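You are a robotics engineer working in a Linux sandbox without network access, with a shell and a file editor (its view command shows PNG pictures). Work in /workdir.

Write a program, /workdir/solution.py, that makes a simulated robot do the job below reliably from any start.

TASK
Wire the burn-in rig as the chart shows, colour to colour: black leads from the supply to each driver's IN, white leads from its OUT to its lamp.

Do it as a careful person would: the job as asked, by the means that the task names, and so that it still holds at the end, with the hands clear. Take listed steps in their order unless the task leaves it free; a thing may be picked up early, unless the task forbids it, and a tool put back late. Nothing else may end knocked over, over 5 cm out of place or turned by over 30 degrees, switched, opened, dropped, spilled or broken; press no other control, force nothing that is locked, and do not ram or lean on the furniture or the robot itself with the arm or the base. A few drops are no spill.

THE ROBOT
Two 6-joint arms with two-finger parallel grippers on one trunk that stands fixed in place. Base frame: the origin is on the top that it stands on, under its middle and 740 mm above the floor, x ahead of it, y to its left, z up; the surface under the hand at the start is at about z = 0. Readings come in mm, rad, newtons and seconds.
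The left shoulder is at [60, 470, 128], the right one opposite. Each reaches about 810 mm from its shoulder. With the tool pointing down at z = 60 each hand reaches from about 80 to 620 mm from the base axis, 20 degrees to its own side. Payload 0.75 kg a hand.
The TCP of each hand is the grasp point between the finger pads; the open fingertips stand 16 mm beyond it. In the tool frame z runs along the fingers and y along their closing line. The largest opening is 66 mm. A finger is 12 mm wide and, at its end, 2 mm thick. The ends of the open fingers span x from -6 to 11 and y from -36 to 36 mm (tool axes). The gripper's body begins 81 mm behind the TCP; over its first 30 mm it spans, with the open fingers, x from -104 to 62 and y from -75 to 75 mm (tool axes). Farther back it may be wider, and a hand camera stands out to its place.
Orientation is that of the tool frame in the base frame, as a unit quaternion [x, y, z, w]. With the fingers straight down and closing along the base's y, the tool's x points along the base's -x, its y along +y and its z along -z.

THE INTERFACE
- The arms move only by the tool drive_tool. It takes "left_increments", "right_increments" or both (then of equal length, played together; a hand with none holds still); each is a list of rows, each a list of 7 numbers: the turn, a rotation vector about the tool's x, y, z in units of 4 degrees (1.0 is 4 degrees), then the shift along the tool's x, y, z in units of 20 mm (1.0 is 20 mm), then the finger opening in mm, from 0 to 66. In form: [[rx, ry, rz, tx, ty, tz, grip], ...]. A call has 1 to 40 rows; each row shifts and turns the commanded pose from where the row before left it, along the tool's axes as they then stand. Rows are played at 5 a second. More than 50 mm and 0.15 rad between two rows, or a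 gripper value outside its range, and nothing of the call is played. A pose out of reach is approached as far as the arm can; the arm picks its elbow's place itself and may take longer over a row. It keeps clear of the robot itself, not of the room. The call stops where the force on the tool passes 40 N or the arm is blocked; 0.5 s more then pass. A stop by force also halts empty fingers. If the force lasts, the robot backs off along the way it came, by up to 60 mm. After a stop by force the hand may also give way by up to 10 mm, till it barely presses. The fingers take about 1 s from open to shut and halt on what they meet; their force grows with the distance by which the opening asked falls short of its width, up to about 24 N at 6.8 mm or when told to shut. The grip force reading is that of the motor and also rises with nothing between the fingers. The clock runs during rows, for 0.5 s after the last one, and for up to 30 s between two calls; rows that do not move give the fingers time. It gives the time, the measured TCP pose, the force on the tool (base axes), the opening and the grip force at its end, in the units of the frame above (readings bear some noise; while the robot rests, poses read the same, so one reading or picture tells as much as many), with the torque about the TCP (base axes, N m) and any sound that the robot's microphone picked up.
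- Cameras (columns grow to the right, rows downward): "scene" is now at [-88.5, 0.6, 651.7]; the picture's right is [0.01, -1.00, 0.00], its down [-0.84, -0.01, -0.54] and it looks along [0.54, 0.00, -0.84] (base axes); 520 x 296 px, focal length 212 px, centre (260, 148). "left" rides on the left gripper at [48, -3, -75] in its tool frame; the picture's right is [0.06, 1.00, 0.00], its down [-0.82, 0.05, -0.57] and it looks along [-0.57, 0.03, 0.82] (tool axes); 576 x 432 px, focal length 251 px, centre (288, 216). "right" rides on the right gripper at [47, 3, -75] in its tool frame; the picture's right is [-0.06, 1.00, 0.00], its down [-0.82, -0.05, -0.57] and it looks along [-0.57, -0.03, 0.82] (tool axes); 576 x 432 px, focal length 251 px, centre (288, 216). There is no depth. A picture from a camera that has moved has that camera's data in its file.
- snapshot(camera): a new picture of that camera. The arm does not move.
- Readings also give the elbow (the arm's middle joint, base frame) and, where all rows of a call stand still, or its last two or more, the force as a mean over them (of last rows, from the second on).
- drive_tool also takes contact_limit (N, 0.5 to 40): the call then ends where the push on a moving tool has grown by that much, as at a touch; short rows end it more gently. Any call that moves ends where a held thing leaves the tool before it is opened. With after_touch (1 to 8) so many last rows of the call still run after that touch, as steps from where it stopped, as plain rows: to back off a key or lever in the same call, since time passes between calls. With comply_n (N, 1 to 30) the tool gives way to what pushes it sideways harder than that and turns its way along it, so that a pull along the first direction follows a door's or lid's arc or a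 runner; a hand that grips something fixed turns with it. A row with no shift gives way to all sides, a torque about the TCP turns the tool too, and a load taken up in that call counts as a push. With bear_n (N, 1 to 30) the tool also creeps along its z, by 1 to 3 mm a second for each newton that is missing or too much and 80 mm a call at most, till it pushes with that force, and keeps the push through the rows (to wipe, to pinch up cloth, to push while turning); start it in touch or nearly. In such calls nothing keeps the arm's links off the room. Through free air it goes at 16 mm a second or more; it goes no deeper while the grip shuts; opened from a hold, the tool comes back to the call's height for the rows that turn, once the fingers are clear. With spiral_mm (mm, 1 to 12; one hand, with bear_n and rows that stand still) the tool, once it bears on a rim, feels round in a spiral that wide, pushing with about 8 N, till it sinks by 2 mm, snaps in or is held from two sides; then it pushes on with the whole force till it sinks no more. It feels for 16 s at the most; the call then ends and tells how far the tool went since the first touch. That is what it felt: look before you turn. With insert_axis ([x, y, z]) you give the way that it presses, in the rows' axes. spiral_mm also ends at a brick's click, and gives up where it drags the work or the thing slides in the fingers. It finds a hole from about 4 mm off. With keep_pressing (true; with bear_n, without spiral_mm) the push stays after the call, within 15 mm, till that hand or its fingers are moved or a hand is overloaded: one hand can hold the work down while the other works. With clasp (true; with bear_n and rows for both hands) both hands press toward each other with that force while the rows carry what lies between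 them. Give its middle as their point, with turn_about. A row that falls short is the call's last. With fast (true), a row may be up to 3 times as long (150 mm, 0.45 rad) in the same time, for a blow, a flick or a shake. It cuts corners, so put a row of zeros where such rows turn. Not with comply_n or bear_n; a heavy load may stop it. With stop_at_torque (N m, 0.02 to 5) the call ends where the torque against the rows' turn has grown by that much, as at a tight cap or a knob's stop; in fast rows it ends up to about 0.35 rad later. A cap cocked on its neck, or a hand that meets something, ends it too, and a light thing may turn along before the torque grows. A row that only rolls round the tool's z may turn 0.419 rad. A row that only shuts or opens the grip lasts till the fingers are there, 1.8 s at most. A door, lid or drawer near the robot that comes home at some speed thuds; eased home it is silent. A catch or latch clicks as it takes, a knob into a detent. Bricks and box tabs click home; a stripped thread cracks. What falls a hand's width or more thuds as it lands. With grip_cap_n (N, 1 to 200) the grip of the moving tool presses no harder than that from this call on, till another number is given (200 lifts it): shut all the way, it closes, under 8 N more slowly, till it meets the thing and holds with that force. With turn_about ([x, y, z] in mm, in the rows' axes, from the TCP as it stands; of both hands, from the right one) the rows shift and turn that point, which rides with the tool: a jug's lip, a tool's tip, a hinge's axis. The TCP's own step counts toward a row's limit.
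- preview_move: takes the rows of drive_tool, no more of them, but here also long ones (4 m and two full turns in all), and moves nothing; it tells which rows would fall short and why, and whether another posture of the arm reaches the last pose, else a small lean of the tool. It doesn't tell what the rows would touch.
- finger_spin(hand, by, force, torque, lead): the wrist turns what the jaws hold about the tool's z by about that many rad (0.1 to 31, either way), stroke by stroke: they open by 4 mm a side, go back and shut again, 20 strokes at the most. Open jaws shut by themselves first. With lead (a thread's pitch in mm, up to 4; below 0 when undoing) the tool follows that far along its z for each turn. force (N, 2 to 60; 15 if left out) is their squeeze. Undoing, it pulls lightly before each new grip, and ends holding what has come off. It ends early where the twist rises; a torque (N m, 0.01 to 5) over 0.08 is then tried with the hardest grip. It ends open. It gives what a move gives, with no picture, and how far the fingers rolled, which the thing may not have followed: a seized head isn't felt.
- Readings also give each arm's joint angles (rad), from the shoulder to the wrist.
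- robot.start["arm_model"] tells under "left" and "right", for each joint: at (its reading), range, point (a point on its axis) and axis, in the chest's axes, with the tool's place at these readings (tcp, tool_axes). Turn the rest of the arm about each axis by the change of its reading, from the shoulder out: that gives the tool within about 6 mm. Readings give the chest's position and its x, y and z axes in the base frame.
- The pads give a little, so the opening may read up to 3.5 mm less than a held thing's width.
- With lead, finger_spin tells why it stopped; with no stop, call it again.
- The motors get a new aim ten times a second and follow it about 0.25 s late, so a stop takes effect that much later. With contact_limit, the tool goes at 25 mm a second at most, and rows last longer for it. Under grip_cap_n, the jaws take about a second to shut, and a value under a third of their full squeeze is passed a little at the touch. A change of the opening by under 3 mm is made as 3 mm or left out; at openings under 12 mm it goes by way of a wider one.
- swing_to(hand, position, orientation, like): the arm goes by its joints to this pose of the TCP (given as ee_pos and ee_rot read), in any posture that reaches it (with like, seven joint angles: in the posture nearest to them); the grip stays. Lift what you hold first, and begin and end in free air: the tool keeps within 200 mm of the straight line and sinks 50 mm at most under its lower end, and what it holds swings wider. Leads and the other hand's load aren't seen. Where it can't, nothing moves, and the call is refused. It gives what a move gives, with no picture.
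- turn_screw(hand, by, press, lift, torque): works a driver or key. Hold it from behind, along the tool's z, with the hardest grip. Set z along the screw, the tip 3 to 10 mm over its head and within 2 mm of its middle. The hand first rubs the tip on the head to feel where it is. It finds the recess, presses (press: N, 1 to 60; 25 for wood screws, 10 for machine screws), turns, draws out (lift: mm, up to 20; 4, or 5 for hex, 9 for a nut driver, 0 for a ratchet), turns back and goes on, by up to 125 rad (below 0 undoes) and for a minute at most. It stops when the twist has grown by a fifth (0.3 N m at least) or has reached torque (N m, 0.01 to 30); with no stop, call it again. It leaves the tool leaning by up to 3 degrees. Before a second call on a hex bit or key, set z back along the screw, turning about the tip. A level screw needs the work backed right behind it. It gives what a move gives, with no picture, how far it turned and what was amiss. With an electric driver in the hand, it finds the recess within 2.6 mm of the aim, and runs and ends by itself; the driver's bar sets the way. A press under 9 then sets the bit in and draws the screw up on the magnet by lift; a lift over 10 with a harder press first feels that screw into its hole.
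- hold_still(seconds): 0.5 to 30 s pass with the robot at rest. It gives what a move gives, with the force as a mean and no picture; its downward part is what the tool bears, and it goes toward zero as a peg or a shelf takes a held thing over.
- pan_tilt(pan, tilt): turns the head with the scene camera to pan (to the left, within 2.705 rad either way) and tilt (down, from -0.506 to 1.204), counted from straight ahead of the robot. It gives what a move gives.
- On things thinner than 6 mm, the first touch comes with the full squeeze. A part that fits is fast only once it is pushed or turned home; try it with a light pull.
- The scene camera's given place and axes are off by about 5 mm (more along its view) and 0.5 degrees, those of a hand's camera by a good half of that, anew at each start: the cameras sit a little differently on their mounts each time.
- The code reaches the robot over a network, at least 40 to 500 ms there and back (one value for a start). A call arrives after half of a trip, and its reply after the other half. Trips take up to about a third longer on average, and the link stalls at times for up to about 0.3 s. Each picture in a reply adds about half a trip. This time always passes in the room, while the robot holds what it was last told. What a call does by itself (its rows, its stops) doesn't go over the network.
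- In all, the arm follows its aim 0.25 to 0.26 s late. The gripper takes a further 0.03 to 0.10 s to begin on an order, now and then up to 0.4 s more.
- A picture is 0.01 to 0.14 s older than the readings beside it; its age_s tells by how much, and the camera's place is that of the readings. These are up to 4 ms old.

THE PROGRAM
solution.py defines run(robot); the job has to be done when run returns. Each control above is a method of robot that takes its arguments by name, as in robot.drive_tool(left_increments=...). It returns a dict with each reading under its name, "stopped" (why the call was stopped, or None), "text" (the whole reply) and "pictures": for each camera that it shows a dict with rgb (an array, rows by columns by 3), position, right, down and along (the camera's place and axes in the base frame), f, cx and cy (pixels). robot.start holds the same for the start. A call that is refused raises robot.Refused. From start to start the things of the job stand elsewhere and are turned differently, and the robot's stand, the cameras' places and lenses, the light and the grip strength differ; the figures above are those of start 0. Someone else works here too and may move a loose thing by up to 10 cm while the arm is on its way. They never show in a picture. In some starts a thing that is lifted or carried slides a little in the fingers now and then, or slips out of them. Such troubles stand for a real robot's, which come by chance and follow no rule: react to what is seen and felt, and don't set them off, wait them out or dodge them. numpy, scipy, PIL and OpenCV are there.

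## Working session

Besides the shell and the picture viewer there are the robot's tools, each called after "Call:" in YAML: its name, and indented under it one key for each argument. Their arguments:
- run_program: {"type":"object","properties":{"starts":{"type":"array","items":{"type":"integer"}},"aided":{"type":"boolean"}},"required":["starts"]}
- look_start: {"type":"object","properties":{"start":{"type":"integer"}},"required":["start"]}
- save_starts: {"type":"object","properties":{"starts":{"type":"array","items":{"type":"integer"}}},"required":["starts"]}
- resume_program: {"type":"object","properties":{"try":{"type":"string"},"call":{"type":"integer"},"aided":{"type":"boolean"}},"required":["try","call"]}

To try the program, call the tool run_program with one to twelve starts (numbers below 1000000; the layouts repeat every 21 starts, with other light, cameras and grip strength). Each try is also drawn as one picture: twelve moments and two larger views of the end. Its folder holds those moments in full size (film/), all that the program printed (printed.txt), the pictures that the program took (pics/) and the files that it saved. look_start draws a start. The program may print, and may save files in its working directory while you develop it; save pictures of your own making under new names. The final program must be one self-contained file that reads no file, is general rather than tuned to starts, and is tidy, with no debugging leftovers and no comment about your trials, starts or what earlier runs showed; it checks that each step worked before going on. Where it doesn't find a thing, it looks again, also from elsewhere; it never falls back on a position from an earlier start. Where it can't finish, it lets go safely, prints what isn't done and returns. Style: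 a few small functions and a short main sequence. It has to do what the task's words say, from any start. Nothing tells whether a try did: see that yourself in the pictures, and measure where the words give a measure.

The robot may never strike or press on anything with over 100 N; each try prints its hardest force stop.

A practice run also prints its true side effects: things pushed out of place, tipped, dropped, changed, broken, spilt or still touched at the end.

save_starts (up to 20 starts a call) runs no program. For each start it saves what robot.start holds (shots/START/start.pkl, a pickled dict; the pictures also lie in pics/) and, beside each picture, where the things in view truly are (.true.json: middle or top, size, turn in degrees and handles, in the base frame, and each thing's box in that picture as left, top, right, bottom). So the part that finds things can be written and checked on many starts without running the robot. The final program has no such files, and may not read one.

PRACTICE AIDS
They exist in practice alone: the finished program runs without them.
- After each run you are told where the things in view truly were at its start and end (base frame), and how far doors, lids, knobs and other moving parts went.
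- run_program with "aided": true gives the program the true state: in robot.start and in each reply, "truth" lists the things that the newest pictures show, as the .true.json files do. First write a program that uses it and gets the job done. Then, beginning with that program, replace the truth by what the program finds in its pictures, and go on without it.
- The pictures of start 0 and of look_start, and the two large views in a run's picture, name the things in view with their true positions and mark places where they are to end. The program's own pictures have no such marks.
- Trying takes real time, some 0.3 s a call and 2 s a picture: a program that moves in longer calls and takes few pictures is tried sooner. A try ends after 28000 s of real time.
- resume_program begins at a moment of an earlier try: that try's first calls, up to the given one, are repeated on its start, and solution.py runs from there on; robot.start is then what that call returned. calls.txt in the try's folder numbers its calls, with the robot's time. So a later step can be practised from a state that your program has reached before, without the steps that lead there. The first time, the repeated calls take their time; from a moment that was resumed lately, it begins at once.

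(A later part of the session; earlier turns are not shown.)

Call:
run_program:
  starts: [79,81,94,72,76,84,64,42,66,68,69,71]

```text
start 79: the program ran to its end; ended at 3058 s after 1707 calls; force stops 0; side effects: none; picture: runs/039_start79/film.png
truly, at the start (base frame, mm): black lead middle [336.0, 196.0, 4.0]; round plug middle [285.0, 343.0, 6.0], turned 11.0 degrees; round plug middle [400.0, 54.0, 6.0], turned -157.0 degrees; black lead middle [371.0, -181.0, 3.0]; round plug middle [386.0, -25.0, 6.0], turned -5.0 degrees; round plug middle [366.0, -336.0, 8.0], turned -172.0 degrees; black lead middle [360.0, 169.0, 3.0]; round plug middle [367.0, 319.0, 6.0], turned 15.0 degrees; round plug middle [341.0, 18.0, 6.0], turned -172.0 degrees; black lead middle [338.0, -294.0, 3.0]; round plug middle [365.0, -141.0, 6.0], turned -13.0 degrees; round plug middle [336.0, -450.0, 7.0], turned -174.0 degrees; white lead middle [146.0, 198.0, 3.0]; flat plug middle [188.0, 375.0, 6.0], turned -2.0 degrees; flat plug middle [106.0, 21.0, 6.0], turned -175.0 degrees; white lead middle [258.0, -217.0, 3.0]
truly, at the end (base frame, mm): black lead middle [335.0, 64.0, 28.0]; round plug middle [407.0, 157.0, 36.0], turned 11.0 degrees; round plug middle [407.0, -29.0, 36.0], turned -95.0 degrees; black lead middle [341.0, -166.0, 17.0]; round plug middle [407.0, -71.0, 36.0], turned -90.0 degrees; round plug middle [407.0, -257.0, 36.0], turned -90.0 degrees; black lead middle [324.0, 49.0, 19.0]; round plug middle [407.0, 67.0, 36.0], turned -91.0 degrees; round plug middle [407.0, 13.0, 36.0], turned -90.0 degrees; black lead middle [328.0, -137.0, 24.0]; round plug middle [407.0, -113.0, 36.0], turned -90.0 degrees; round plug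 middle [407.0, -167.0, 36.0], turned -90.0 degrees; white lead middle [314.0, 276.0, 20.0]; flat plug middle [407.0, 353.0, 36.0], turned -90.0 degrees; flat plug middle [407.0, 199.0, 36.0], turned -90.0 degrees; white lead middle [329.0, -331.0, 26.0]
All eight leads are plugged in.

start 81: the program ran to its end; ended at 2851 s after 1604 calls; force stops 0; side effects: none; picture: runs/039_start81/film.png
truly, at the start (base frame, mm): black lead middle [334.0, 228.0, 3.0]; round plug middle [290.0, 377.0, 6.0], turned 7.0 degrees; round plug middle [377.0, 79.0, 6.0], turned -169.0 degrees; black lead middle [365.0, -235.0, 4.0]; round plug middle [364.0, -81.0, 6.0], turned -8.0 degrees; round plug middle [346.0, -387.0, 6.0], turned 162.0 degrees; black lead middle [306.0, 197.0, 4.0]; round plug middle [338.0, 349.0, 6.0], turned -19.0 degrees; round plug middle [290.0, 42.0, 6.0], turned 175.0 degrees; black lead middle [361.0, -151.0, 3.0]; round plug middle [401.0, -2.0, 6.0], turned -5.0 degrees; round plug middle [326.0, -301.0, 6.0], turned -180.0 degrees; white lead middle [187.0, 317.0, 3.0]; flat plug middle [185.0, 503.0, 6.0], turned 0.0 degrees; flat plug middle [185.0, 131.0, 6.0], turned 180.0 degrees; white lead middle [215.0, -254.0, 3.0]
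truly, at the end (base frame, mm): black lead middle [324.0, 146.0, 18.0]; black lead middle [323.0, -46.0, 24.0]; round plug middle [407.0, -13.0, 36.0], turned -90.0 degrees; round plug middle [407.0, -67.0, 36.0], turned -90.0 degrees; black lead middle [336.0, 165.0, 25.0]; round plug middle [407.0, 71.0, 36.0], turned -90.0 degrees; black lead middle [336.0, -65.0, 25.0]; round plug middle [406.0, 29.0, 36.0], turned -91.0 degrees; round plug middle [407.0, -157.0, 36.0], turned -73.0 degrees; white lead middle [314.0, 376.0, 17.0]; white lead middle [331.0, -230.0, 24.0]; flat plug middle [407.0, -109.0, 36.0], turned -90.0 degrees; flat plug middle [407.0, -353.0, 36.0], turned -90.0 degrees; white lead middle [314.0, 287.0, 18.0]; flat plug middle [407.0, 209.0, 36.0], turned -90.0 degrees; white lead middle [309.0, -234.0, 19.0]
All eight leads are plugged in.

start 94: the program ran to its end; ended at 7102 s after 4263 calls; force stops 3, the hardest at 52 N; side effects: none; picture: runs/039_start94/film.png
truly, at the start (base frame, mm): black lead middle [280.0, 234.0, 3.0]; round plug middle [268.0, 390.0, 6.0], turned 4.0 degrees; round plug middle [289.0, 78.0, 6.0], turned -176.0 degrees; black lead middle [248.0, -141.0, 4.0]; round plug middle [284.0, 10.0, 6.0], turned -6.0 degrees; round plug middle [213.0, -291.0, 6.0], turned 180.0 degrees; black lead middle [353.0, 246.0, 3.0]; round plug middle [336.0, 402.0, 6.0], turned 6.0 degrees; round plug middle [366.0, 91.0, 6.0], turned -174.0 degrees; black lead middle [306.0, -162.0, 3.0]; round plug middle [322.0, -7.0, 6.0], turned -7.0 degrees; round plug middle [287.0, -317.0, 6.0], turned 173.0 degrees; white lead middle [325.0, 369.0, 3.0]; flat plug middle [268.0, 546.0, 6.0],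 turned 17.0 degrees; flat plug middle [379.0, 191.0, 6.0], turned -163.0 degrees; white lead middle [129.0, -65.0, 3.0]
truly, at the end (base frame, mm): black lead middle [328.0, 135.0, 24.0]; round plug middle [407.0, 113.0, 36.0], turned -90.0 degrees; round plug middle [407.0, 167.0, 36.0], turned -90.0 degrees; black lead middle [322.0, -44.0, 23.0]; round plug middle [407.0, -13.0, 36.0], turned -90.0 degrees; round plug middle [407.0, -67.0, 36.0], turned -90.0 degrees; black lead middle [351.0, 176.0, 23.0]; round plug middle [407.0, 72.0, 36.0], turned -92.0 degrees; round plug middle [405.0, 256.0, 35.0], turned -88.0 degrees; black lead middle [337.0, -64.0, 25.0]; round plug middle [407.0, 29.0, 36.0], turned -90.0 degrees; round plug middle [406.0, -157.0, 36.0], turned -90.0 degrees; white lead middle [316.0, 285.0, 17.0]; flat plug middle [407.0, 209.0, 35.0], turned -90.0 degrees; flat plug middle [407.0, 369.0, 36.0], turned -91.0 degrees; white lead middle [308.0, -235.0, 19.0]
Looking again: the left arm did not get there: stopped in row 8 (left hand): the force on the tool passed its limit at 41 N (the readings are from after the stop); the commanded pose is now the measured one
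Looking again: the left arm did not get there: stopped in row 7 (left hand): the force on the tool passed its limit at 52 N (the readings are from after the stop); the commanded pose is now the measured one
Looking again: the left arm did not get there: stopped in row 7 (left hand): the force on the tool passed its limit at 49 N (the readings are from after the stop); the commanded pose is now the measured one
Looking again: the left hand holds 18.0 mm and not 14
Looking again: the left hand holds 3.4 mm and not 14
Looking again: the left hand holds 2.9 mm and not 14
All eight leads are plugged in.

start 72: the program ran to its end; ended at 2507 s after 1536 calls; force stops 0; side effects: none; picture: runs/039_start72/film.png
truly, at the start (base frame, mm): black lead middle [394.0, 320.0, 3.0]; round plug middle [405.0, 476.0, 6.0], turned -5.0 degrees; round plug middle [380.0, 165.0, 6.0], turned 175.0 degrees; black lead middle [335.0, -198.0, 4.0]; round plug middle [388.0, -57.0, 6.0], turned -1.0 degrees; round plug middle [268.0, -335.0, 6.0], turned 168.0 degrees; black lead middle [279.0, 228.0, 3.0]; round plug middle [255.0, 383.0, 6.0], turned 10.0 degrees; round plug middle [299.0, 73.0, 6.0], turned -172.0 degrees; black lead middle [336.0, -94.0, 3.0]; round plug middle [355.0, 58.0, 6.0], turned -20.0 degrees; round plug middle [353.0, -248.0, 7.0], turned -170.0 degrees; white lead middle [147.0, 197.0, 3.0]; flat plug middle [184.0, 379.0, 6.0], turned -12.0 degrees; flat plug middle [106.0, 15.0, 6.0], turned 168.0 degrees; white lead middle [289.0, -242.0, 3.0]
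truly, at the end (base frame, mm): black lead middle [323.0, 148.0, 19.0]; round plug middle [407.0, 167.0, 36.0], turned -90.0 degrees; round plug middle [406.0, 113.0, 36.0], turned -90.0 degrees; black lead middle [340.0, -66.0, 19.0]; round plug middle [407.0, 29.0, 36.0], turned -90.0 degrees; round plug middle [407.0, -157.0, 36.0], turned -90.0 degrees; black lead middle [337.0, 164.0, 27.0]; round plug middle [407.0, 257.0, 36.0], turned -90.0 degrees; round plug middle [407.0, 71.0, 36.0], turned -90.0 degrees; black lead middle [330.0, -28.0, 22.0]; round plug middle [407.0, -67.0, 36.0], turned -90.0 degrees; round plug middle [407.0, -13.0, 36.0], turned -90.0 degrees; white lead middle [314.0, 374.0, 19.0]; flat plug middle [407.0, 453.0, 36.0], turned -90.0 degrees; flat plug middle [406.0, 299.0, 37.0], turned -90.0 degrees; white lead middle [308.0, -233.0, 18.0]
All eight leads are plugged in.

start 76: the program ran to its end; ended at 2340 s after 1514 calls; force stops 0; side effects: none; picture: runs/039_start76/film.png
truly, at the start (base frame, mm): black lead middle [283.0, 294.0, 3.0]; round plug middle [271.0, 450.0, 6.0], turned 4.0 degrees; round plug middle [292.0, 138.0, 6.0], turned -176.0 degrees; black lead middle [247.0, -88.0, 3.0]; round plug middle [273.0, 66.0, 6.0], turned -10.0 degrees; round plug middle [218.0, -241.0, 6.0], turned 170.0 degrees; black lead middle [387.0, 167.0, 3.0]; round plug middle [362.0, 321.0, 6.0], turned 9.0 degrees; round plug middle [410.0, 12.0, 6.0], turned -171.0 degrees; black lead middle [326.0, -209.0, 3.0]; round plug middle [352.0, -55.0, 6.0], turned -10.0 degrees; round plug middle [298.0, -363.0, 6.0], turned 170.0 degrees; white lead middle [160.0, 242.0, 3.0]; flat plug middle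 [199.0, 424.0, 6.0], turned -13.0 degrees; flat plug middle [117.0, 61.0, 6.0], turned 167.0 degrees; white lead middle [122.0, -62.0, 4.0]
truly, at the end (base frame, mm): black lead middle [337.0, 164.0, 28.0]; round plug middle [407.0, 257.0, 36.0], turned -90.0 degrees; round plug middle [407.0, 71.0, 36.0], turned -90.0 degrees; black lead middle [323.0, -44.0, 22.0]; round plug middle [407.0, -13.0, 36.0], turned -90.0 degrees; round plug middle [407.0, -67.0, 36.0], turned -90.0 degrees; black lead middle [327.0, 143.0, 23.0]; round plug middle [407.0, 113.0, 36.0], turned -90.0 degrees; round plug middle [407.0, 167.0, 36.0], turned -90.0 degrees; black lead middle [338.0, -63.0, 23.0]; round plug middle [407.0, 29.0, 36.0], turned -90.0 degrees; round plug middle [407.0, -157.0, 36.0], turned -90.0 degrees; white lead middle [314.0, 289.0, 22.0]; flat plug middle [407.0, 369.0, 36.0], turned -90.0 degrees; flat plug middle [407.0, 209.0, 36.0], turned -90.0 degrees; white lead middle [332.0, -231.0, 21.0]
All eight leads are plugged in.

start 84: the program ran to its end; ended at 2999 s after 1749 calls; force stops 0; side effects: none; picture: runs/039_start84/film.png
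truly, at the start (base frame, mm): black lead middle [369.0, 313.0, 3.0]; round plug middle [366.0, 469.0, 6.0], turned 0.0 degrees; round plug middle [368.0, 156.0, 6.0], turned -180.0 degrees; black lead middle [337.0, -60.0, 3.0]; round plug middle [381.0, 89.0, 6.0], turned -17.0 degrees; round plug middle [289.0, -209.0, 6.0], turned 163.0 degrees; black lead middle [315.0, 214.0, 3.0]; round plug middle [347.0, 367.0, 6.0], turned -12.0 degrees; round plug middle [281.0, 61.0, 6.0], turned 168.0 degrees; black lead middle [395.0, -129.0, 3.0]; round plug middle [394.0, 27.0, 6.0], turned 0.0 degrees; round plug middle [393.0, -285.0, 6.0], turned 180.0 degrees; white lead middle [80.0, 152.0, 3.0]; flat plug middle [39.0, 333.0, 6.0], turned 12.0 degrees; flat plug middle [115.0, -31.0, 6.0], turned -167.0 degrees; white lead middle [142.0, -76.0, 4.0]
truly, at the end (base frame, mm): black lead middle [337.0, 164.0, 24.0]; round plug middle [407.0, 71.0, 36.0], turned -91.0 degrees; black lead middle [338.0, -63.0, 23.0]; round plug middle [407.0, 29.0, 36.0], turned -89.0 degrees; black lead middle [322.0, 143.0, 24.0]; black lead middle [323.0, -46.0, 23.0]; round plug middle [407.0, -13.0, 36.0], turned -90.0 degrees; round plug middle [407.0, -67.0, 36.0], turned -90.0 degrees; white lead middle [314.0, 289.0, 20.0]; flat plug middle [407.0, 209.0, 36.0], turned -90.0 degrees; white lead middle [308.0, -235.0, 19.0]; white lead middle [314.0, 376.0, 18.0]; white lead middle [332.0, -231.0, 21.0]; flat plug middle [407.0, -109.0, 36.0], turned -90.0 degrees; flat plug middle [407.0, -353.0, 36.0], turned -90.0 degrees
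All eight leads are plugged in.

start 64: the program ran to its end; ended at 2654 s after 1532 calls; force stops 0; side effects: none; picture: runs/039_start64/film.png
truly, at the start (base frame, mm): black lead middle [404.0, 172.0, 3.0]; round plug middle [402.0, 328.0, 6.0], turned 0.0 degrees; round plug middle [402.0, 16.0, 6.0], turned 180.0 degrees; black lead middle [272.0, -103.0, 3.0]; round plug middle [286.0, 52.0, 6.0], turned -6.0 degrees; round plug middle [255.0, -259.0, 6.0], turned 174.0 degrees; black lead middle [380.0, 333.0, 3.0]; round plug middle [372.0, 489.0, 6.0], turned 2.0 degrees; round plug middle [385.0, 176.0, 6.0], turned -178.0 degrees; black lead middle [359.0, -64.0, 3.0]; round plug middle [335.0, 91.0, 6.0], turned 8.0 degrees; round plug middle [380.0, -218.0, 6.0], turned -172.0 degrees; white lead middle [233.0, 300.0, 3.0]; flat plug middle [273.0, 482.0, 6.0], turned -13.0 degrees; flat plug middle [190.0, 119.0, 6.0], turned 167.0 degrees; white lead middle [189.0, -208.0, 3.0]
truly, at the end (base frame, mm): black lead middle [339.0, 164.0, 20.0]; round plug middle [407.0, 71.0, 36.0], turned -90.0 degrees; black lead middle [323.0, -44.0, 21.0]; round plug middle [407.0, -13.0, 36.0], turned -90.0 degrees; round plug middle [407.0, -67.0, 36.0], turned -90.0 degrees; black lead middle [333.0, 126.0, 25.0]; round plug middle [407.0, 167.0, 36.0], turned -90.0 degrees; black lead middle [336.0, -64.0, 28.0]; round plug middle [407.0, 29.0, 37.0], turned -90.0 degrees; round plug middle [406.0, -157.0, 36.0], turned -90.0 degrees; white lead middle [314.0, 376.0, 18.0]; flat plug middle [407.0, 453.0, 36.0], turned -90.0 degrees; flat plug middle [407.0, 299.0, 36.0], turned -90.0 degrees; white lead middle [309.0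, -235.0, 19.0]; flat plug middle [407.0, -269.0, 36.0], turned -90.0 degrees; white lead middle [315.0, 289.0, 17.0]
All eight leads are plugged in.

start 42: the program ran to its end; ended at 2436 s after 1692 calls; force stops 0; side effects: none; picture: runs/039_start42/film.png
truly, at the start (base frame, mm): black lead middle [369.0, 313.0, 3.0]; round plug middle [366.0, 469.0, 6.0], turned 0.0 degrees; round plug middle [368.0, 156.0, 6.0], turned -180.0 degrees; black lead middle [337.0, -60.0, 3.0]; round plug middle [381.0, 89.0, 6.0], turned -17.0 degrees; round plug middle [289.0, -209.0, 6.0], turned 163.0 degrees; black lead middle [315.0, 214.0, 3.0]; round plug middle [347.0, 367.0, 6.0], turned -12.0 degrees; round plug middle [281.0, 61.0, 6.0], turned 168.0 degrees; black lead middle [395.0, -129.0, 3.0]; round plug middle [394.0, 27.0, 6.0], turned 0.0 degrees; round plug middle [393.0, -285.0, 6.0], turned 180.0 degrees; white lead middle [80.0, 152.0, 3.0]; flat plug middle [39.0, 333.0, 6.0], turned 12.0 degrees; flat plug middle [115.0, -31.0, 6.0], turned -167.0 degrees; white lead middle [142.0, -76.0, 4.0]
truly, at the end (base frame, mm): black lead middle [338.0, 164.0, 22.0]; round plug middle [407.0, 257.0, 36.0], turned -90.0 degrees; round plug middle [407.0, 71.0, 35.0], turned -90.0 degrees; black lead middle [338.0, -63.0, 23.0]; round plug middle [407.0, 29.0, 36.0], turned -89.0 degrees; round plug middle [407.0, -157.0, 36.0], turned -90.0 degrees; black lead middle [323.0, 144.0, 22.0]; round plug middle [407.0, 167.0, 36.0], turned -90.0 degrees; round plug middle [407.0, 113.0, 36.0], turned -90.0 degrees; black lead middle [323.0, -46.0, 23.0]; round plug middle [407.0, -13.0, 36.0], turned -90.0 degrees; round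 plug middle [407.0, -67.0, 36.0], turned -89.0 degrees; white lead middle [314.0, 289.0, 19.0]; flat plug middle [406.0, 369.0, 35.0], turned -90.0 degrees; flat plug middle [407.0, 209.0, 36.0], turned -90.0 degrees; white lead middle [309.0, -233.0, 19.0]
All eight leads are plugged in.

start 66: the program ran to its end; ended at 2040 s after 1396 calls; force stops 0; side effects: none; picture: runs/039_start66/film.png
truly, at the start (base frame, mm): black lead middle [331.0, 177.0, 3.0]; round plug middle [282.0, 326.0, 6.0], turned 18.0 degrees; round plug middle [378.0, 28.0, 6.0], turned -162.0 degrees; black lead middle [371.0, -197.0, 3.0]; round plug middle [360.0, -41.0, 6.0], turned 4.0 degrees; round plug middle [379.0, -353.0, 6.0], turned -176.0 degrees; black lead middle [366.0, 314.0, 4.0]; round plug middle [390.0, 467.0, 6.0], turned -3.0 degrees; round plug middle [317.0, 167.0, 6.0], turned 162.0 degrees; black lead middle [314.0, -150.0, 3.0]; round plug middle [318.0, 6.0, 6.0], turned -2.0 degrees; round plug middle [308.0, -306.0, 6.0], turned 178.0 degrees; white lead middle [176.0, 256.0, 3.0]; flat plug middle [193.0, 441.0, 6.0], turned -6.0 degrees; flat plug middle [155.0, 71.0, 6.0], turned 174.0 degrees; white lead middle [196.0, -128.0, 3.0]
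truly, at the end (base frame, mm): black lead middle [336.0, 163.0, 25.0]; round plug middle [407.0, 71.0, 36.0], turned 174.0 degrees; black lead middle [337.0, -64.0, 26.0]; round plug middle [407.0, 29.0, 36.0], turned -90.0 degrees; round plug middle [407.0, -157.0, 36.0], turned -90.0 degrees; black lead middle [322.0, 136.0, 25.0]; black lead middle [324.0, -47.0, 19.0]; round plug middle [407.0, -13.0, 36.0], turned -90.0 degrees; round plug middle [407.0, -67.0, 36.0], turned -89.0 degrees; white lead middle [314.0, 288.0, 21.0]; flat plug middle [406.0, 369.0, 37.0], turned -89.0 degrees; flat plug middle [407.0, 209.0, 36.0], turned -90.0 degrees; white lead middle [330.0, -232.0, 27.0]; flat plug middle [407.0, -109.0, 36.0], turned -90.0 degrees; flat plug middle [407.0, -353.0, 36.0], turned -90.0 degrees; white lead middle [314.0, 376.0, 19.0]
All eight leads are plugged in.

start 68: the program ran to its end; ended at 2027 s after 1352 calls; force stops 0; side effects: none; picture: runs/039_start68/film.png
truly, at the start (base frame, mm): black lead middle [370.0, 287.0, 3.0]; round plug middle [374.0, 443.0, 6.0], turned -2.0 degrees; round plug middle [362.0, 131.0, 6.0], turned 178.0 degrees; black lead middle [280.0, -199.0, 4.0]; round plug middle [275.0, -43.0, 6.0], turned 3.0 degrees; round plug middle [280.0, -355.0, 6.0], turned -178.0 degrees; black lead middle [385.0, 143.0, 3.0]; round plug middle [389.0, 299.0, 6.0], turned -2.0 degrees; round plug middle [377.0, -13.0, 6.0], turned 178.0 degrees; black lead middle [357.0, -115.0, 3.0]; round plug middle [315.0, 35.0, 6.0], turned 15.0 degrees; round plug middle [397.0, -266.0, 6.0], turned -165.0 degrees; white lead middle [160.0, 255.0, 3.0]; flat plug middle [183.0, 439.0, 6.0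], turned -8.0 degrees; flat plug middle [134.0, 71.0, 6.0], turned 172.0 degrees; white lead middle [124.0, -98.0, 3.0]
truly, at the end (base frame, mm): black lead middle [339.0, 165.0, 20.0]; round plug middle [407.0, 257.0, 36.0], turned -90.0 degrees; round plug middle [407.0, 71.0, 36.0], turned -91.0 degrees; black lead middle [323.0, -36.0, 23.0]; round plug middle [407.0, -13.0, 36.0], turned -90.0 degrees; round plug middle [407.0, -67.0, 36.0], turned -90.0 degrees; black lead middle [337.0, 128.0, 23.0]; black lead middle [338.0, -64.0, 24.0]; round plug middle [407.0, 29.0, 36.0], turned -90.0 degrees; round plug middle [407.0, -157.0, 36.0], turned -90.0 degrees; white lead middle [314.0, 376.0, 17.0]; flat plug middle [407.0, 453.0, 35.0], turned -90.0 degrees; flat plug middle [407.0, 299.0, 35.0], turned -90.0 degrees; white lead middle [308.0, -236.0, 18.0]; flat plug middle [407.0, -199.0, 35.0], turned -90.0 degrees; flat plug middle [406.0, -269.0, 36.0], turned -90.0 degrees
All eight leads are plugged in.

start 69: the program ran to its end; ended at 2826 s after 1702 calls; force stops 0; side effects: none; picture: runs/039_start69/film.png
truly, at the start (base frame, mm): black lead middle [404.0, 152.0, 3.0]; round plug middle [396.0, 308.0, 6.0], turned 2.0 degrees; round plug middle [410.0, -4.0, 6.0], turned -178.0 degrees; black lead middle [255.0, -226.0, 3.0]; round plug middle [275.0, -73.0, 6.0], turned 4.0 degrees; round plug middle [215.0, -376.0, 6.0], turned 172.0 degrees; black lead middle [316.0, 167.0, 3.0]; round plug middle [330.0, 323.0, 6.0], turned -6.0 degrees; round plug middle [299.0, 12.0, 6.0], turned 174.0 degrees; black lead middle [367.0, -287.0, 3.0]; round plug middle [327.0, -136.0, 6.0], turned 14.0 degrees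; round plug middle [405.0, -439.0, 6.0], turned -166.0 degrees; white lead middle [100.0, 115.0, 3.0]; flat plug middle [43.0, 292.0, 6.0], turned 17.0 degrees; flat plug middle [153.0, -64.0, 6.0], turned -163.0 degrees; white lead middle [189.0, -335.0, 3.0]
truly, at the end (base frame, mm): black lead middle [336.0, 64.0, 25.0]; round plug middle [406.0, -29.0, 36.0], turned -90.0 degrees; round plug middle [407.0, 157.0, 36.0], turned -90.0 degrees; black lead middle [323.0, -137.0, 22.0]; round plug middle [407.0, -113.0, 36.0], turned -90.0 degrees; round plug middle [407.0, -167.0, 36.0], turned -90.0 degrees; black lead middle [324.0, 46.0, 19.0]; round plug middle [407.0, 67.0, 36.0], turned -90.0 degrees; round plug middle [407.0, 13.0, 36.0], turned -90.0 degrees; black lead middle [338.0, -165.0, 23.0]; round plug middle [407.0, -71.0, 36.0], turned -90.0 degrees; round plug middle [407.0, -257.0, 36.0], turned -90.0 degrees; white lead middle [314.0, 276.0, 18.0]; flat plug middle [407.0, 353.0, 36.0], turned -90.0 degrees; flat plug middle [407.0, 199.0, 36.0], turned -90.0 degrees; white lead middle [308.0, -334.0, 19.0]
All eight leads are plugged in.

start 71: the program ran to its end; ended at 2229 s after 1427 calls; force stops 0; side effects: none; picture: runs/039_start71/film.png
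truly, at the start (base frame, mm): black lead middle [385.0, 254.0, 3.0]; round plug middle [387.0, 410.0, 6.0], turned -1.0 degrees; round plug middle [381.0, 98.0, 6.0], turned 179.0 degrees; black lead middle [185.0, -62.0, 3.0]; round plug middle [151.0, 91.0, 6.0], turned 12.0 degrees; round plug middle [216.0, -215.0, 6.0], turned -168.0 degrees; black lead middle [342.0, 321.0, 3.0]; round plug middle [357.0, 477.0, 6.0], turned -6.0 degrees; round plug middle [325.0, 166.0, 6.0], turned 174.0 degrees; black lead middle [326.0, -76.0, 3.0]; round plug middle [343.0, 80.0, 6.0], turned -6.0 degrees; round plug middle [305.0, -231.0, 6.0], turned 173.0 degrees; white lead middle [302.0, 270.0, 3.0]; flat plug middle [314.0, 455.0, 6.0], turned -4.0 degrees; flat plug middle [287.0, 84.0, 6.0], turned 176.0 degrees; white lead middle [248.0, -251.0, 3.0]
truly, at the end (base frame, mm): black lead middle [338.0, 165.0, 24.0]; round plug middle [407.0, 257.0, 36.0], turned -90.0 degrees; round plug middle [407.0, 71.0, 36.0], turned -91.0 degrees; black lead middle [322.0, -37.0, 24.0]; round plug middle [407.0, -13.0, 36.0], turned -90.0 degrees; round plug middle [407.0, -67.0, 36.0], turned -90.0 degrees; black lead middle [323.0, 144.0, 24.0]; round plug middle [407.0, 167.0, 36.0], turned -90.0 degrees; round plug middle [407.0, 113.0, 36.0], turned -90.0 degrees; black lead middle [338.0, -64.0, 24.0]; round plug middle [407.0, 29.0, 36.0], turned -90.0 degrees; round plug middle [407.0, -157.0, 36.0], turned -90.0 degrees; white lead middle [315.0, 289.0, 18.0]; flat plug middle [407.0, 369.0, 36.0], turned -90.0 degrees; flat plug middle [407.0, 209.0, 36.0], turned -90.0 degrees; white lead middle [308.0, -235.0, 18.0]
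All eight leads are plugged in.
```

```bash
cd /workdir; python3 dev/s.py 039; python3 dev/pr.py 039 | sed 's/np.float64//g; s/[()]//g' | head -30
```

```text
039_start42 c24 f15  p p B B B B p p p p B B B B W W W W p W W p W W 
      24:inspected 16; end real 1450 cpu 181
039_start64 c25 f15  p p p p p p s B B B B p B(10) B B B W W W W W W p W W 
      25:inspected 16; end real 1533 cpu 188
039_start66 c20 f15  p p B B B B(7) p B B B B W Wx W W W W p W W 
      20:inspected 16; end real 1312 cpu 158
039_start68 c20 f15  p p p B B B B B B B B W W W W W W p W W 
      20:inspected 16; end real 1285 cpu 155
039_start69 c26 f15  B B p p p p B B p B B p p p B B W W W W p W W p W W 
      26:inspected 16; end real 1555 cpu 184
039_start71 c19 f15  p B B B B p B B p B B W W W W W W W W 
      19:inspected 16; end real 1320 cpu 149
039_start72 c23 f15  p B B p B B(5) p B B(5) p B B W W p W W p W W p W W 
      23:inspected 16; end real 1448 cpu 167
039_start76 c21 f15  p p p B B B B B B B B W W W W p W W p W W 
      21:inspected 16; end real 1416 cpu 167
039_start79 c24 f15  p p B B(9) B B p p B B p p B B W W W W p W W p W W 
      24:inspected 16; end real 1622 cpu 181
039_start81 c23 f15  p p B B B B p p B B B B W W p W p W W W p W W 
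      23:inspected 16; end real 1559 cpu 172
039_start84 c25 f15  p p B B B B p p p p B B B B W W W W p W W p p W W 
      25:inspected 16; end real 1597 cpu 184
039_start94 c69 f15  B B B B p p p s p p p p! p p s p p p p p B B! B! p B p p p p p p p p p p! p p p p p p p p B B W W W W p p p p p W W p s s p p p W W! p! s W W W 
      12:the left arm did not get there: stopped in row 8 (left hand): the force on ; 16:inspected 4; 22:the left arm did not get there: stopped in row 7 (left hand): the force on ; 23:the left arm did not get there: stopped in row 7 (left hand): the force on ; 35:the left hand holds 18.0 mm and not 14; 37:inspected 6; 60:heard pop, pop do; 60:inspected 12; 64:the left hand holds 3.4 mm and not 14; 65:heard thud take_hold; 65:the left hand holds 2.9 mm and not 14; 68:inspected 15; 69:inspected 16; end real 3539 cpu 438
['black', 1, True, 95, 'white', 1, True, 75, 'white', 2, True, 15, 'white', 3, True, 6, 'white', 4, True, 2, 'black', 2, True, 1, 'white', 4, False, 1]
black steps [2, 48, 3, 23, 1, 20, 4, 5]
 circles 1 95 mean steps 2.1 end 10.0 +- 0.5
 circles 2 1 mean steps 3.0 end 10.1 +- 0.0
white steps [2, 46, 3, 29, 1, 17, 4, 3, 0, 2, 5, 1]
 circles 1 75 mean steps 2.1 end 8.9 +- 0.7
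 circles 2 15 mean steps 2.2 end 9.0 +- 0.6
 circles 3 6 mean steps 2.5 end 9.0 +- 0.7
white False 4 [0.4, 0.5, 0.5, 0.5, 0.8, 0.9, 1.0, 0.9, 0.9, 1.0, 1.0, 1.0, 1.0] [1.0, 1.1] 0.9 -1.5 039_start66

white True 3 [0.1, 1.0, 1.0, 1.3, 1.0, 1.2, 2.2, 2.9, 3.0, 3.9] [4.3, 7.5] 8.0 -0.4 039_start69
white True 3 [0.7, 1.7, 1.6, 1.7, 1.2, 1.3, 1.7, 1.8, 1.9, 3.3] [4.1, 4.4, 8.0] 8.4 -0.6 039_start71
white True 3 [0.0, 0.0, 0.0, 0.0, 1.3, 1.4, 2.7, 3.3, 3.4, 4.3] [5.2, 9.0] 9.0 -1.2 039_start79
white True 3 [0.5, 0.8, 0.7, 0.9, 2.2, 2.2, 2.4, 1.5, 2.3, 4.7] [5.1, 5.6, 9.9] 10.0 0.0 039_start79
white True 3 [0.3, 0.3, 0.4, 0.2, 0.1, 0.2, 0.2, 2.3, 2.7, 4.8] [7.0, 9.4] 9.6 0.6 039_start81
white True 3 [0.1, 0.1, 0.1, 0.1, 0.1, 0.1, 0.1, 1.9, 2.1, 3.7] [4.8, 6.0, 9.1] 9.1 0.5 039_start81
```

View /workdir/runs/039_start94/film.png

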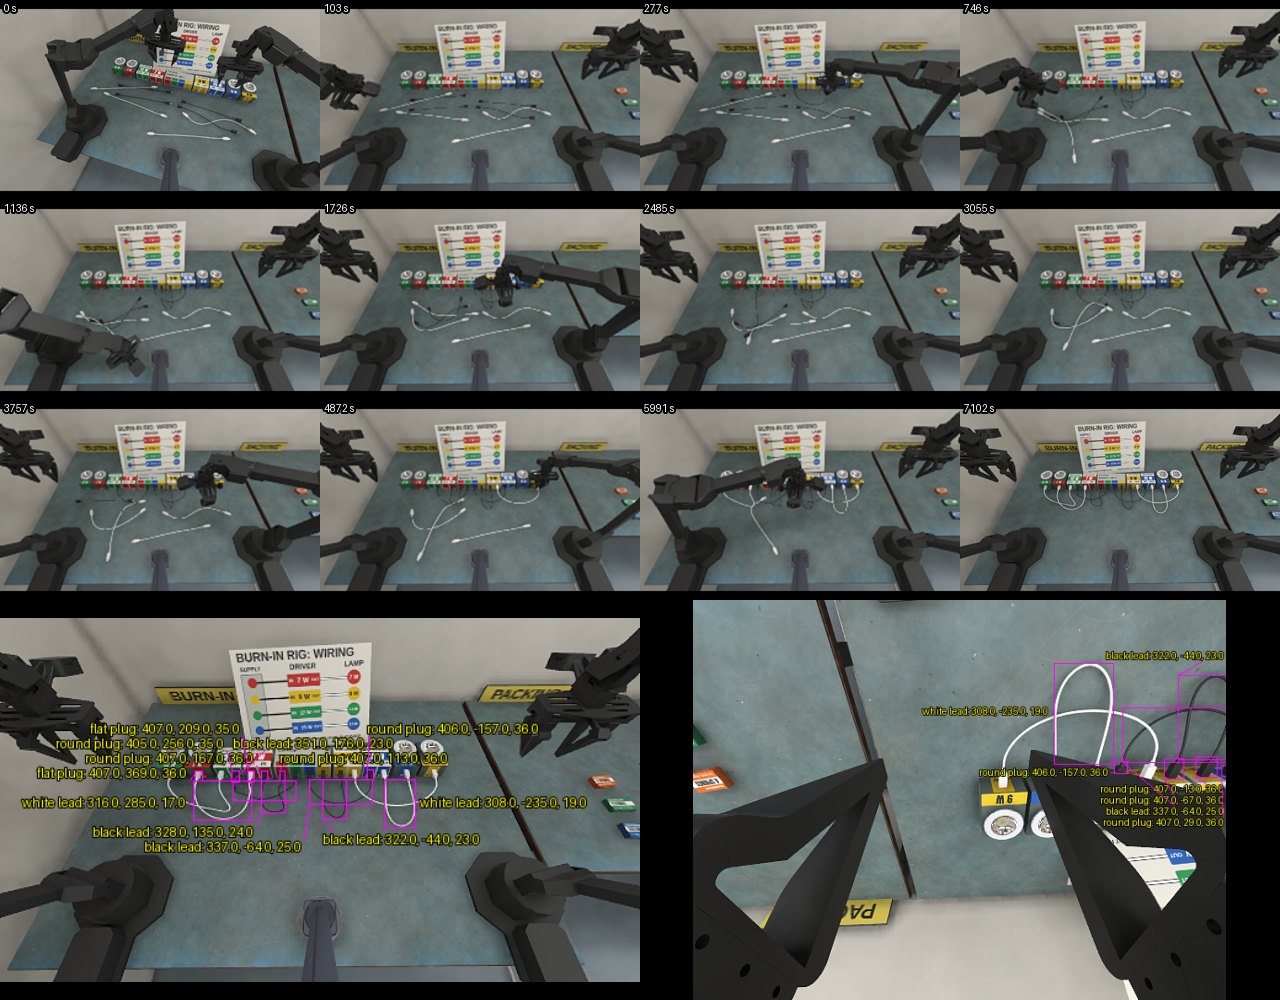

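```bash
cd /workdir; sed -n '/== cycle 5 /,/== cycle 25 /p' runs/039_start94/detail.txt | grep -v "leads\|no way" | cut -c1-170
```

```text
== cycle 5 filled 4 t 454.7 call 308 real 389
  pile white [-151.9  495.3] on black [-52.   39.1]
  job l white plug [-39.8 139.9 -70.8] lean 12.0 -> shift [-360.2  142.5 -120.3    6. ]
   close [-1.2  1.2 -3. ] crowding 0.09
   held 13.0 off [ 0.3 -0.   0.1 -0.4 -0.1  0.2]
== cycle 6 filled 4 t 623.8 call 355 real 434
   height [-144.2  120.8] [-185.1  329.1   72. ] -2.0
   height [-144.2  120.8] [-59.1  51.5 321.1] -0.8
   height [-201.7  262.8] [-366.   139.2  210.8] 6.6
   height [-201.7  262.8] [-216.4   32.5  262.5] -2.1
  pile black [-59.1  51.5] on black [-185.1  329.1]
  pile white [-366.   139.2] on black [-185.1  329.1]
  pile white [-366.   139.2] on black [-59.1  51.5]
  pile black [-59.1  51.5] on white [-216.4   32.5]
  pile white [-366.   139.2] on white [-216.4   32.5]
  job l white plug [-366.   139.2 -149.2] lean 0.0 -> shift [-404.6  160.7 -135.2    0. ]
   close [ 3.1 -0.6  0.8] crowding 0.00
   held 13.0 off [ 0.6 -0.3  1.4  0.   0.2  0.1]
== cycle 7 filled 4 t 731.4 call 418 real 496
   height [-216.8  271.6] [-130.6   26.2  281. ] nan
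   height [-216.8  271.6] [-68.5  61.9 330.8] nan
   height [-223.4  257.9] [-216.4   31.8  264.6] -1.1
   height [-223.4  257.9] [-151.2  396.5   64.3] 5.5
  pile black [-130.6   26.2] on black [-68.5  61.9]
  pile black [-68.5  61.9] on black [-130.6   26.2]
  pile white [-151.2  396.5] on black [-130.6   26.2]
  pile white [-151.2  396.5] on black [-68.5  61.9]
  pile white [-151.2  396.5] on white [-216.4   31.8]
  job l white plug [-412.9  159.7 -162.1] lean 0.0 -> shift [-391.6  121.2 -131.1    0. ]
   close [ 3.8 -0.5  0. ] crowding 0.00
   held 13.0 off [-0.9 -0.3  1.1 -0.   0.1  0.1]
== cycle 8 filled 4 t 840.2 call 481 real 563
   height [-152.7  107.7] [-205.5  315.2   64. ] -2.0
   height [-152.7  107.7] [-205.6  262.9   33.1] -2.0
   height [-228.9  250.5] [-153.9  391.1   62. ] 5.2
   height [-228.9  250.5] [-216.1   32.   267.2] -1.1
  pile black [-205.5  315.2] on black [-205.6  262.9]
  pile black [-205.6  262.9] on black [-205.5  315.2]
  pile white [-153.9  391.1] on black [-205.5  315.2]
  pile white [-153.9  391.1] on black [-205.6  262.9]
  pile black [-205.6  262.9] on white [-216.1   32. ]
  pile white [-153.9  391.1] on white [-216.1   32. ]
  job l white cable [-169.6  363.2   58. ] lean 0.0 -> shift [-177.1  417.3   82.     0. ]
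   close [-0.5  0.3  0. ] crowding 0.00
   held 2.2 off [ 0.5 -0.4  2.   0.   0.1 -0.6]
== cycle 9 filled 4 t 948.4 call 547 real 623
   height [-225.5  226.1] [-216.2   32.2  267.4] -1.3
   height [-225.5  226.1] [-168.9  452.9   75.3] 3.1
  pile white [-168.9  452.9] on black [-204.5  318.8]
  pile white [-168.9  452.9] on black [-175.8  317.8]
  pile white [-168.9  452.9] on white [-216.2   32.2]
  job l white plug [-339.   151.7 -152.7] lean 0.0 -> shift [-398.    93.4 -122.5    0. ]
   close [ 2.6 -0.2  0. ] crowding 0.00
   held 13.0 off [ 1.   0.   0.9  0.1 -0.3  0.1]
== cycle 10 filled 4 t 1043.2 call 601 real 677
   height [-157.5  117.3] [-130.2   27.1  283.1] -2.5
   height [-157.5  117.3] [-228.3  263.3   38.9] -2.3
   height [-217.9  298.2] [-403.4   92.4  223.6] nan
   height [-217.9  298.2] [-216.    31.   269.5] -0.4
  pile black [-130.2   27.1] on black [-228.3  263.3]
  pile black [-228.3  263.3] on black [-130.2   27.1]
  pile white [-403.4   92.4] on black [-130.2   27.1]
  pile white [-216.   31.] on black [-130.2   27.1]
  pile white [-403.4   92.4] on black [-228.3  263.3]
  pile black [-228.3  263.3] on white [-216.   31.]
  pile white [-403.4   92.4] on white [-216.   31.]
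  job l white plug [-403.4   92.4 -136.4] lean 0.0 -> shift [-381.7   53.4 -149.     0. ]
   close [ 4.5 -0.6  1.5] crowding 0.00
   held 13.0 off [ 0.3  0.2  1.  -0.2  0.1  0. ]
== cycle 11 filled 4 t 1150.3 call 664 real 732
   height [-243.7  239.6] [-237.9  304.8   72.7] -2.8
   height [-243.7  239.6] [-240.2  242.9   40.6] 11.4
   height [-212.7  344.7] [-206.7  368.5   75.8] 3.4
   height [-212.7  344.7] [-216.    30.9  270. ] -1.2
  pile black [-240.2  242.9] on black [-237.9  304.8]
  pile white [-206.7  368.5] on black [-237.9  304.8]
  pile white [-206.7  368.5] on black [-240.2  242.9]
  pile black [-240.2  242.9] on white [-216.    30.9]
  pile white [-206.7  368.5] on white [-216.    30.9]
  job l white plug [-386.9   52.3 -148.2] lean 0.0 -> shift [-405.7   93.9 -125.9    0. ]
   close [ 5.2 -0.1 -0.8] crowding 0.00
   held 13.0 off [-0.3  1.   0.8 -0.   0.  -0. ]
== cycle 12 filled 4 t 1256.3 call 727 real 788
   height [-242.8  237.7] [-236.8  306.    76. ] -2.6
   height [-242.8  237.7] [-75.6  65.7 342.9] 6.0
   height [-215.7  341.5] [-418.4   88.2  201.1] 3.5
   height [-215.7  341.5] [-181.1  368.9   38. ] -0.9
  pile black [-75.6  65.7] on black [-236.8  306. ]
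  pile white [-418.4   88.2] on black [-236.8  306. ]
  pile white [-418.4   88.2] on black [-75.6  65.7]
  pile black [-75.6  65.7] on white [-181.1  368.9]
  pile white [-418.4   88.2] on white [-181.1  368.9]
  job l white plug [-210.   367.2 -102. ] lean -22.0 -> shift [-166.4  447.2 -124.7  -11. ]
   close [0.5 0.3 0.8] crowding 0.47
  TROUBLE in drive : the left arm did not get there: stopped in row 8 (left hand): the force on the tool passed its limit at 41 N (the readings are from after the stop); 
== cycle 13 filled 4 t 1355.0 call 789 real 836
   height [-146.4   85.8] [-130.2   26.1  283.2] -1.7
   height [-146.4   85.8] [-77.1  66.3 344. ] -1.7
   height [-214.5  343. ] [-418.9   88.2  201. ] 3.7
   height [-214.5  343. ] [-216.    30.8  270. ] -0.6
  pile black [-130.2   26.1] on black [-77.1  66.3]
  pile black [-77.1  66.3] on black [-130.2   26.1]
  pile white [-418.9   88.2] on black [-130.2   26.1]
  pile white [-418.9   88.2] on black [-77.1  66.3]
  pile black [-77.1  66.3] on white [-216.    30.8]
  pile white [-418.9   88.2] on white [-216.    30.8]
  job l white plug [-418.9   88.2 -159. ] lean 0.0 -> shift [-178.1   10.  -115.1    0. ]
   close [ 4.6 -0.6  0. ] crowding 0.00
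   held 13.0 off [ 0.2  0.9  1.  -0.1 -0.1  0. ]
== cycle 14 filled 4 t 1462.7 call 852 real 893
   height [-139.9   66.3] [-75.6  62.9  -2.1] 1.9
   height [-139.9   66.3] [-130.3   28.   284.7] -1.9
   height [-216.   342.1] [-214.2  366.5   86. ] 1.7
   height [-216.   342.1] [-181.6  368.9   38. ] -0.6
  pile black [-75.6  62.9] on black [-130.3   28. ]
  pile white [-214.2  366.5] on black [-75.6  62.9]
  pile black [-75.6  62.9] on white [-181.6  368.9]
  pile white [-214.2  366.5] on black [-130.3   28. ]
  pile white [-214.2  366.5] on white [-181.6  368.9]
  job l white plug [-179.1    7.7 -110.5] lean 0.0 -> shift [-178.3  -30.5 -115.     0. ]
   close [-0.1  0.1  0. ] crowding 0.00
   held 13.0 off [-0.1  0.8  0.3 -0.2  0.1  0. ]
== cycle 15 filled 4 t 1573.7 call 920 real 965
   height [-235.3  181.5] [-234.4  290.8   63.8] -2.1
   height [-235.3  181.5] [-178.9  228.2   30.3] -0.1
   height [-211.3  315.3] [-179.1  -33.9  255.4] 1.1
   height [-211.3  315.3] [-166.2  328.9   18. ] nan
  pile black [-178.9  228.2] on black [-234.4  290.8]
  pile white [-179.1  -33.9] on black [-234.4  290.8]
  pile white [-179.1  -33.9] on black [-178.9  228.2]
  pile white [-179.1  -33.9] on white [-166.2  328.9]
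  job l white cable [-206.6  290.8  -80.6] lean 0.0 -> shift [-122.3  292.4 -104.1    0. ]
   close [0.9 0.2 0. ] crowding 0.00
   held 1.7 off [ 0.4  0.1  1.8 -0.1  0.3  0.2]
== cycle 16 filled 4 t 1694.5 call 1008 real 1041
   height [-139.9   64.7] [-129.7   26.6  284.3] -1.5
   height [-139.9   64.7] [-146.4  240.1   26.9] -1.5
  pile black [-129.7   26.6] on black [-146.4  240.1]
  pile black [-146.4  240.1] on black [-129.7   26.6]
  pile white [-179.9  -21.8] on black [-129.7   26.6]
  pile white [-179.9  -21.8] on black [-146.4  240.1]
  job l white plug [-106.1  329.7 -121.2] lean 0.0 -> shift [-407.5  231.2  -48.     0. ]
   close [-1.1 -0.4  2.2] crowding 0.00
   held 13.0 off [-1.3 -0.1  1.3  0.3  0.   0.2]
   inspected 4
== cycle 17 filled 4 t 1797.6 call 1073 real 1104
   height [-219.6  166. ] [-234.7  291.4   63.6] -3.2
   height [-219.6  166. ] [-78.1  62.2  -2.9] 2.1
   height [-250.8  141.2] [-165.5  329.    16. ] -0.9
   height [-250.8  141.2] [-416.6  233.4  140.8] 2.1
  pile black [-78.1  62.2] on black [-234.7  291.4]
  pile white [-416.6  233.4] on black [-78.1  62.2]
  pile white [-416.6  233.4] on white [-165.5  329. ]
  job r white plug [-178.8  -15.6   90.6] lean 0.0 -> shift [-318.3 -157.5  104.1    0. ]
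   close [ 1.2  1.2 -0.8] crowding 0.00
   held 13.0 off [0.1 1.  0.9 0.1 0.2 0. ]
== cycle 18 filled 4 t 1882.9 call 1143 real 1158
   height [-244.4  150.1] [-234.6  288.1   74.8] -2.1
   height [-244.4  150.1] [-230.7  159.5   33.7] 6.7
   height [-302.8  -48.4] [-254.8 -298.   281.6] -1.5
   height [-302.8  -48.4] [-343.   185.   132.6] 0.9
  pile black [-230.7  159.5] on black [-234.6  288.1]
  pile white [-343.  185.] on black [-230.7  159.5]
  pile black [-230.7  159.5] on white [-215.8   28.5]
  pile white [-215.8   28.5] on black [-230.7  159.5]
  pile white [-343.  185.] on white [-254.8 -298. ]
  job r white plug [-314.2 -160.    91. ] lean 0.0 -> shift [-233.7 -201.9  105.8    0. ]
   close [ 1.7 -0.9  1.5] crowding 0.00
   held 13.0 off [-0.9 -0.9  0.6  0.6 -0.   0.6]
== cycle 19 filled 4 t 1996.2 call 1209 real 1209
   height [-245.   151.5] [-234.   289.5   74. ] -2.3
   height [-245.   151.5] [-236.4  158.6   36.5] 5.7
  pile black [-236.4  158.6] on black [-234.   289.5]
  pile black [-236.4  158.6] on white [-317.8  157.2]
  pile black [-236.4  158.6] on white [-216.    29.6]
  pile white [-216.    29.6] on black [-236.4  158.6]
  job l black plug [-82.1  59.5   8.9] lean 0.0 -> shift [-63.3 397.9  54.1   0. ]
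   close [-3.  -0.5 -0.8] crowding 0.00
   held 13.0 off [-0.1  0.3 -0.4 -0.4  0.  -0.3]
== cycle 20 filled 4 t 2121.3 call 1264 real 1262
   height [-214.5  149.1] [-237.5  291.9   63. ] -2.0
   height [-214.5  149.1] [-63.1 398.8  57.9] 2.7
   height [-201.5   75.1] [-165.3  329.8   13.1] nan
   height [-201.5   75.1] [-247.9  158.7  209.2] 3.6
  pile black [-63.1 398.8] on black [-237.5  291.9]
  pile white [-247.9  158.7] on black [-237.5  291.9]
  pile white [-165.3  329.8] on black [-63.1 398.8]
  pile white [-247.9  158.7] on black [-63.1 398.8]
  pile white [-165.3  329.8] on white [-247.9  158.7]
  pile white [-247.9  158.7] on white [-165.3  329.8]
  job l white plug [-247.9  158.7 -150.8] lean 0.0 -> shift [-346.4  217.4 -221.5    0. ]
   close [-0.1  1.3  3.8] crowding 0.00
   held 13.0 off [ 0.3  1.3  0.4 -0.2  0.1  0.3]
== cycle 21 filled 4 t 2231.1 call 1327 real 1317
   height [-246.1  176.9] [-123.4   28.2  319.3] -2.0
   height [-246.1  176.9] [-318.   224.5   96. ] 2.0
  pile black [-318.   224.5] on black [-123.4   28.2]
  pile black [-318.   224.5] on white [-165.6  329.9]
  pile black [-318.   224.5] on white [-226.1 -119.3]
  job l black plug [-113.6  329.    50.3] lean 0.0 -> 207 [-75 207   0   0]
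   close [-1.4 -1.4 -1.5] crowding 0.00
   held 13.0 off [ 0.1 -0.2 -0.1 -0.1 -0.  -0.5]
   in hand [-2.1  0.  10.8] -> [-2.5 -0.  10.8] pitch 1 gap 13.0 hole [ 0.   0.1 -0.3]
   felt 4.6
   press True 10.1 [4.3, -1.4, 2.5]
== cycle 22 filled 5 t 2345.1 call 1397 real 1375
  job l black plug [-303.2  220.3 -232. ] lean 0.0 -> 21 [-75  21   0 -15]
   close [-1.6  0.6  1.5] crowding 0.30
  TROUBLE in drive : the left arm did not get there: stopped in row 7 (left hand): the force on the tool passed its limit at 52 N (the readings are from after the stop); 
== cycle 23 filled 5 t 2423.5 call 1438 real 1407
   height [-262.9  176.3] [-165.6  330.1   12. ] -1.3
   height [-262.9  176.3] [-329.1  203.7  174. ] 7.9
  pile white [-329.1  203.7] on white [-165.6  330.1]
  job l black plug [-301.6  220.3 -232.7] lean 0.0 -> 21 [-75  21   0 -15]
   close [-1.8  1.1  2.2] crowding 0.28
  TROUBLE in drive : the left arm did not get there: stopped in row 7 (left hand): the force on the tool passed its limit at 49 N (the readings are from after the stop); 
== cycle 24 filled 5 t 2513.7 call 1488 real 1445
   height [-263.1  176.2] [-165.7  330.    12. ] -2.9
   height [-263.1  176.2] [-227.  -115.4  280. ] 7.3
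  pile white [-227.  -115.4] on white [-165.7  330. ]
  job l black plug [-301.4  220.6  -53.1] lean 0.0 -> shift [-303.4  160.2    9.9    0. ]
   close [ 0.3 -0.4  1.5] crowding 0.34
   held 13.0 off [-0.4  0.4  1.9 -0.   0.1  0.1]
== cycle 25 filled 5 t 2601.7 call 1542 real 1484
```

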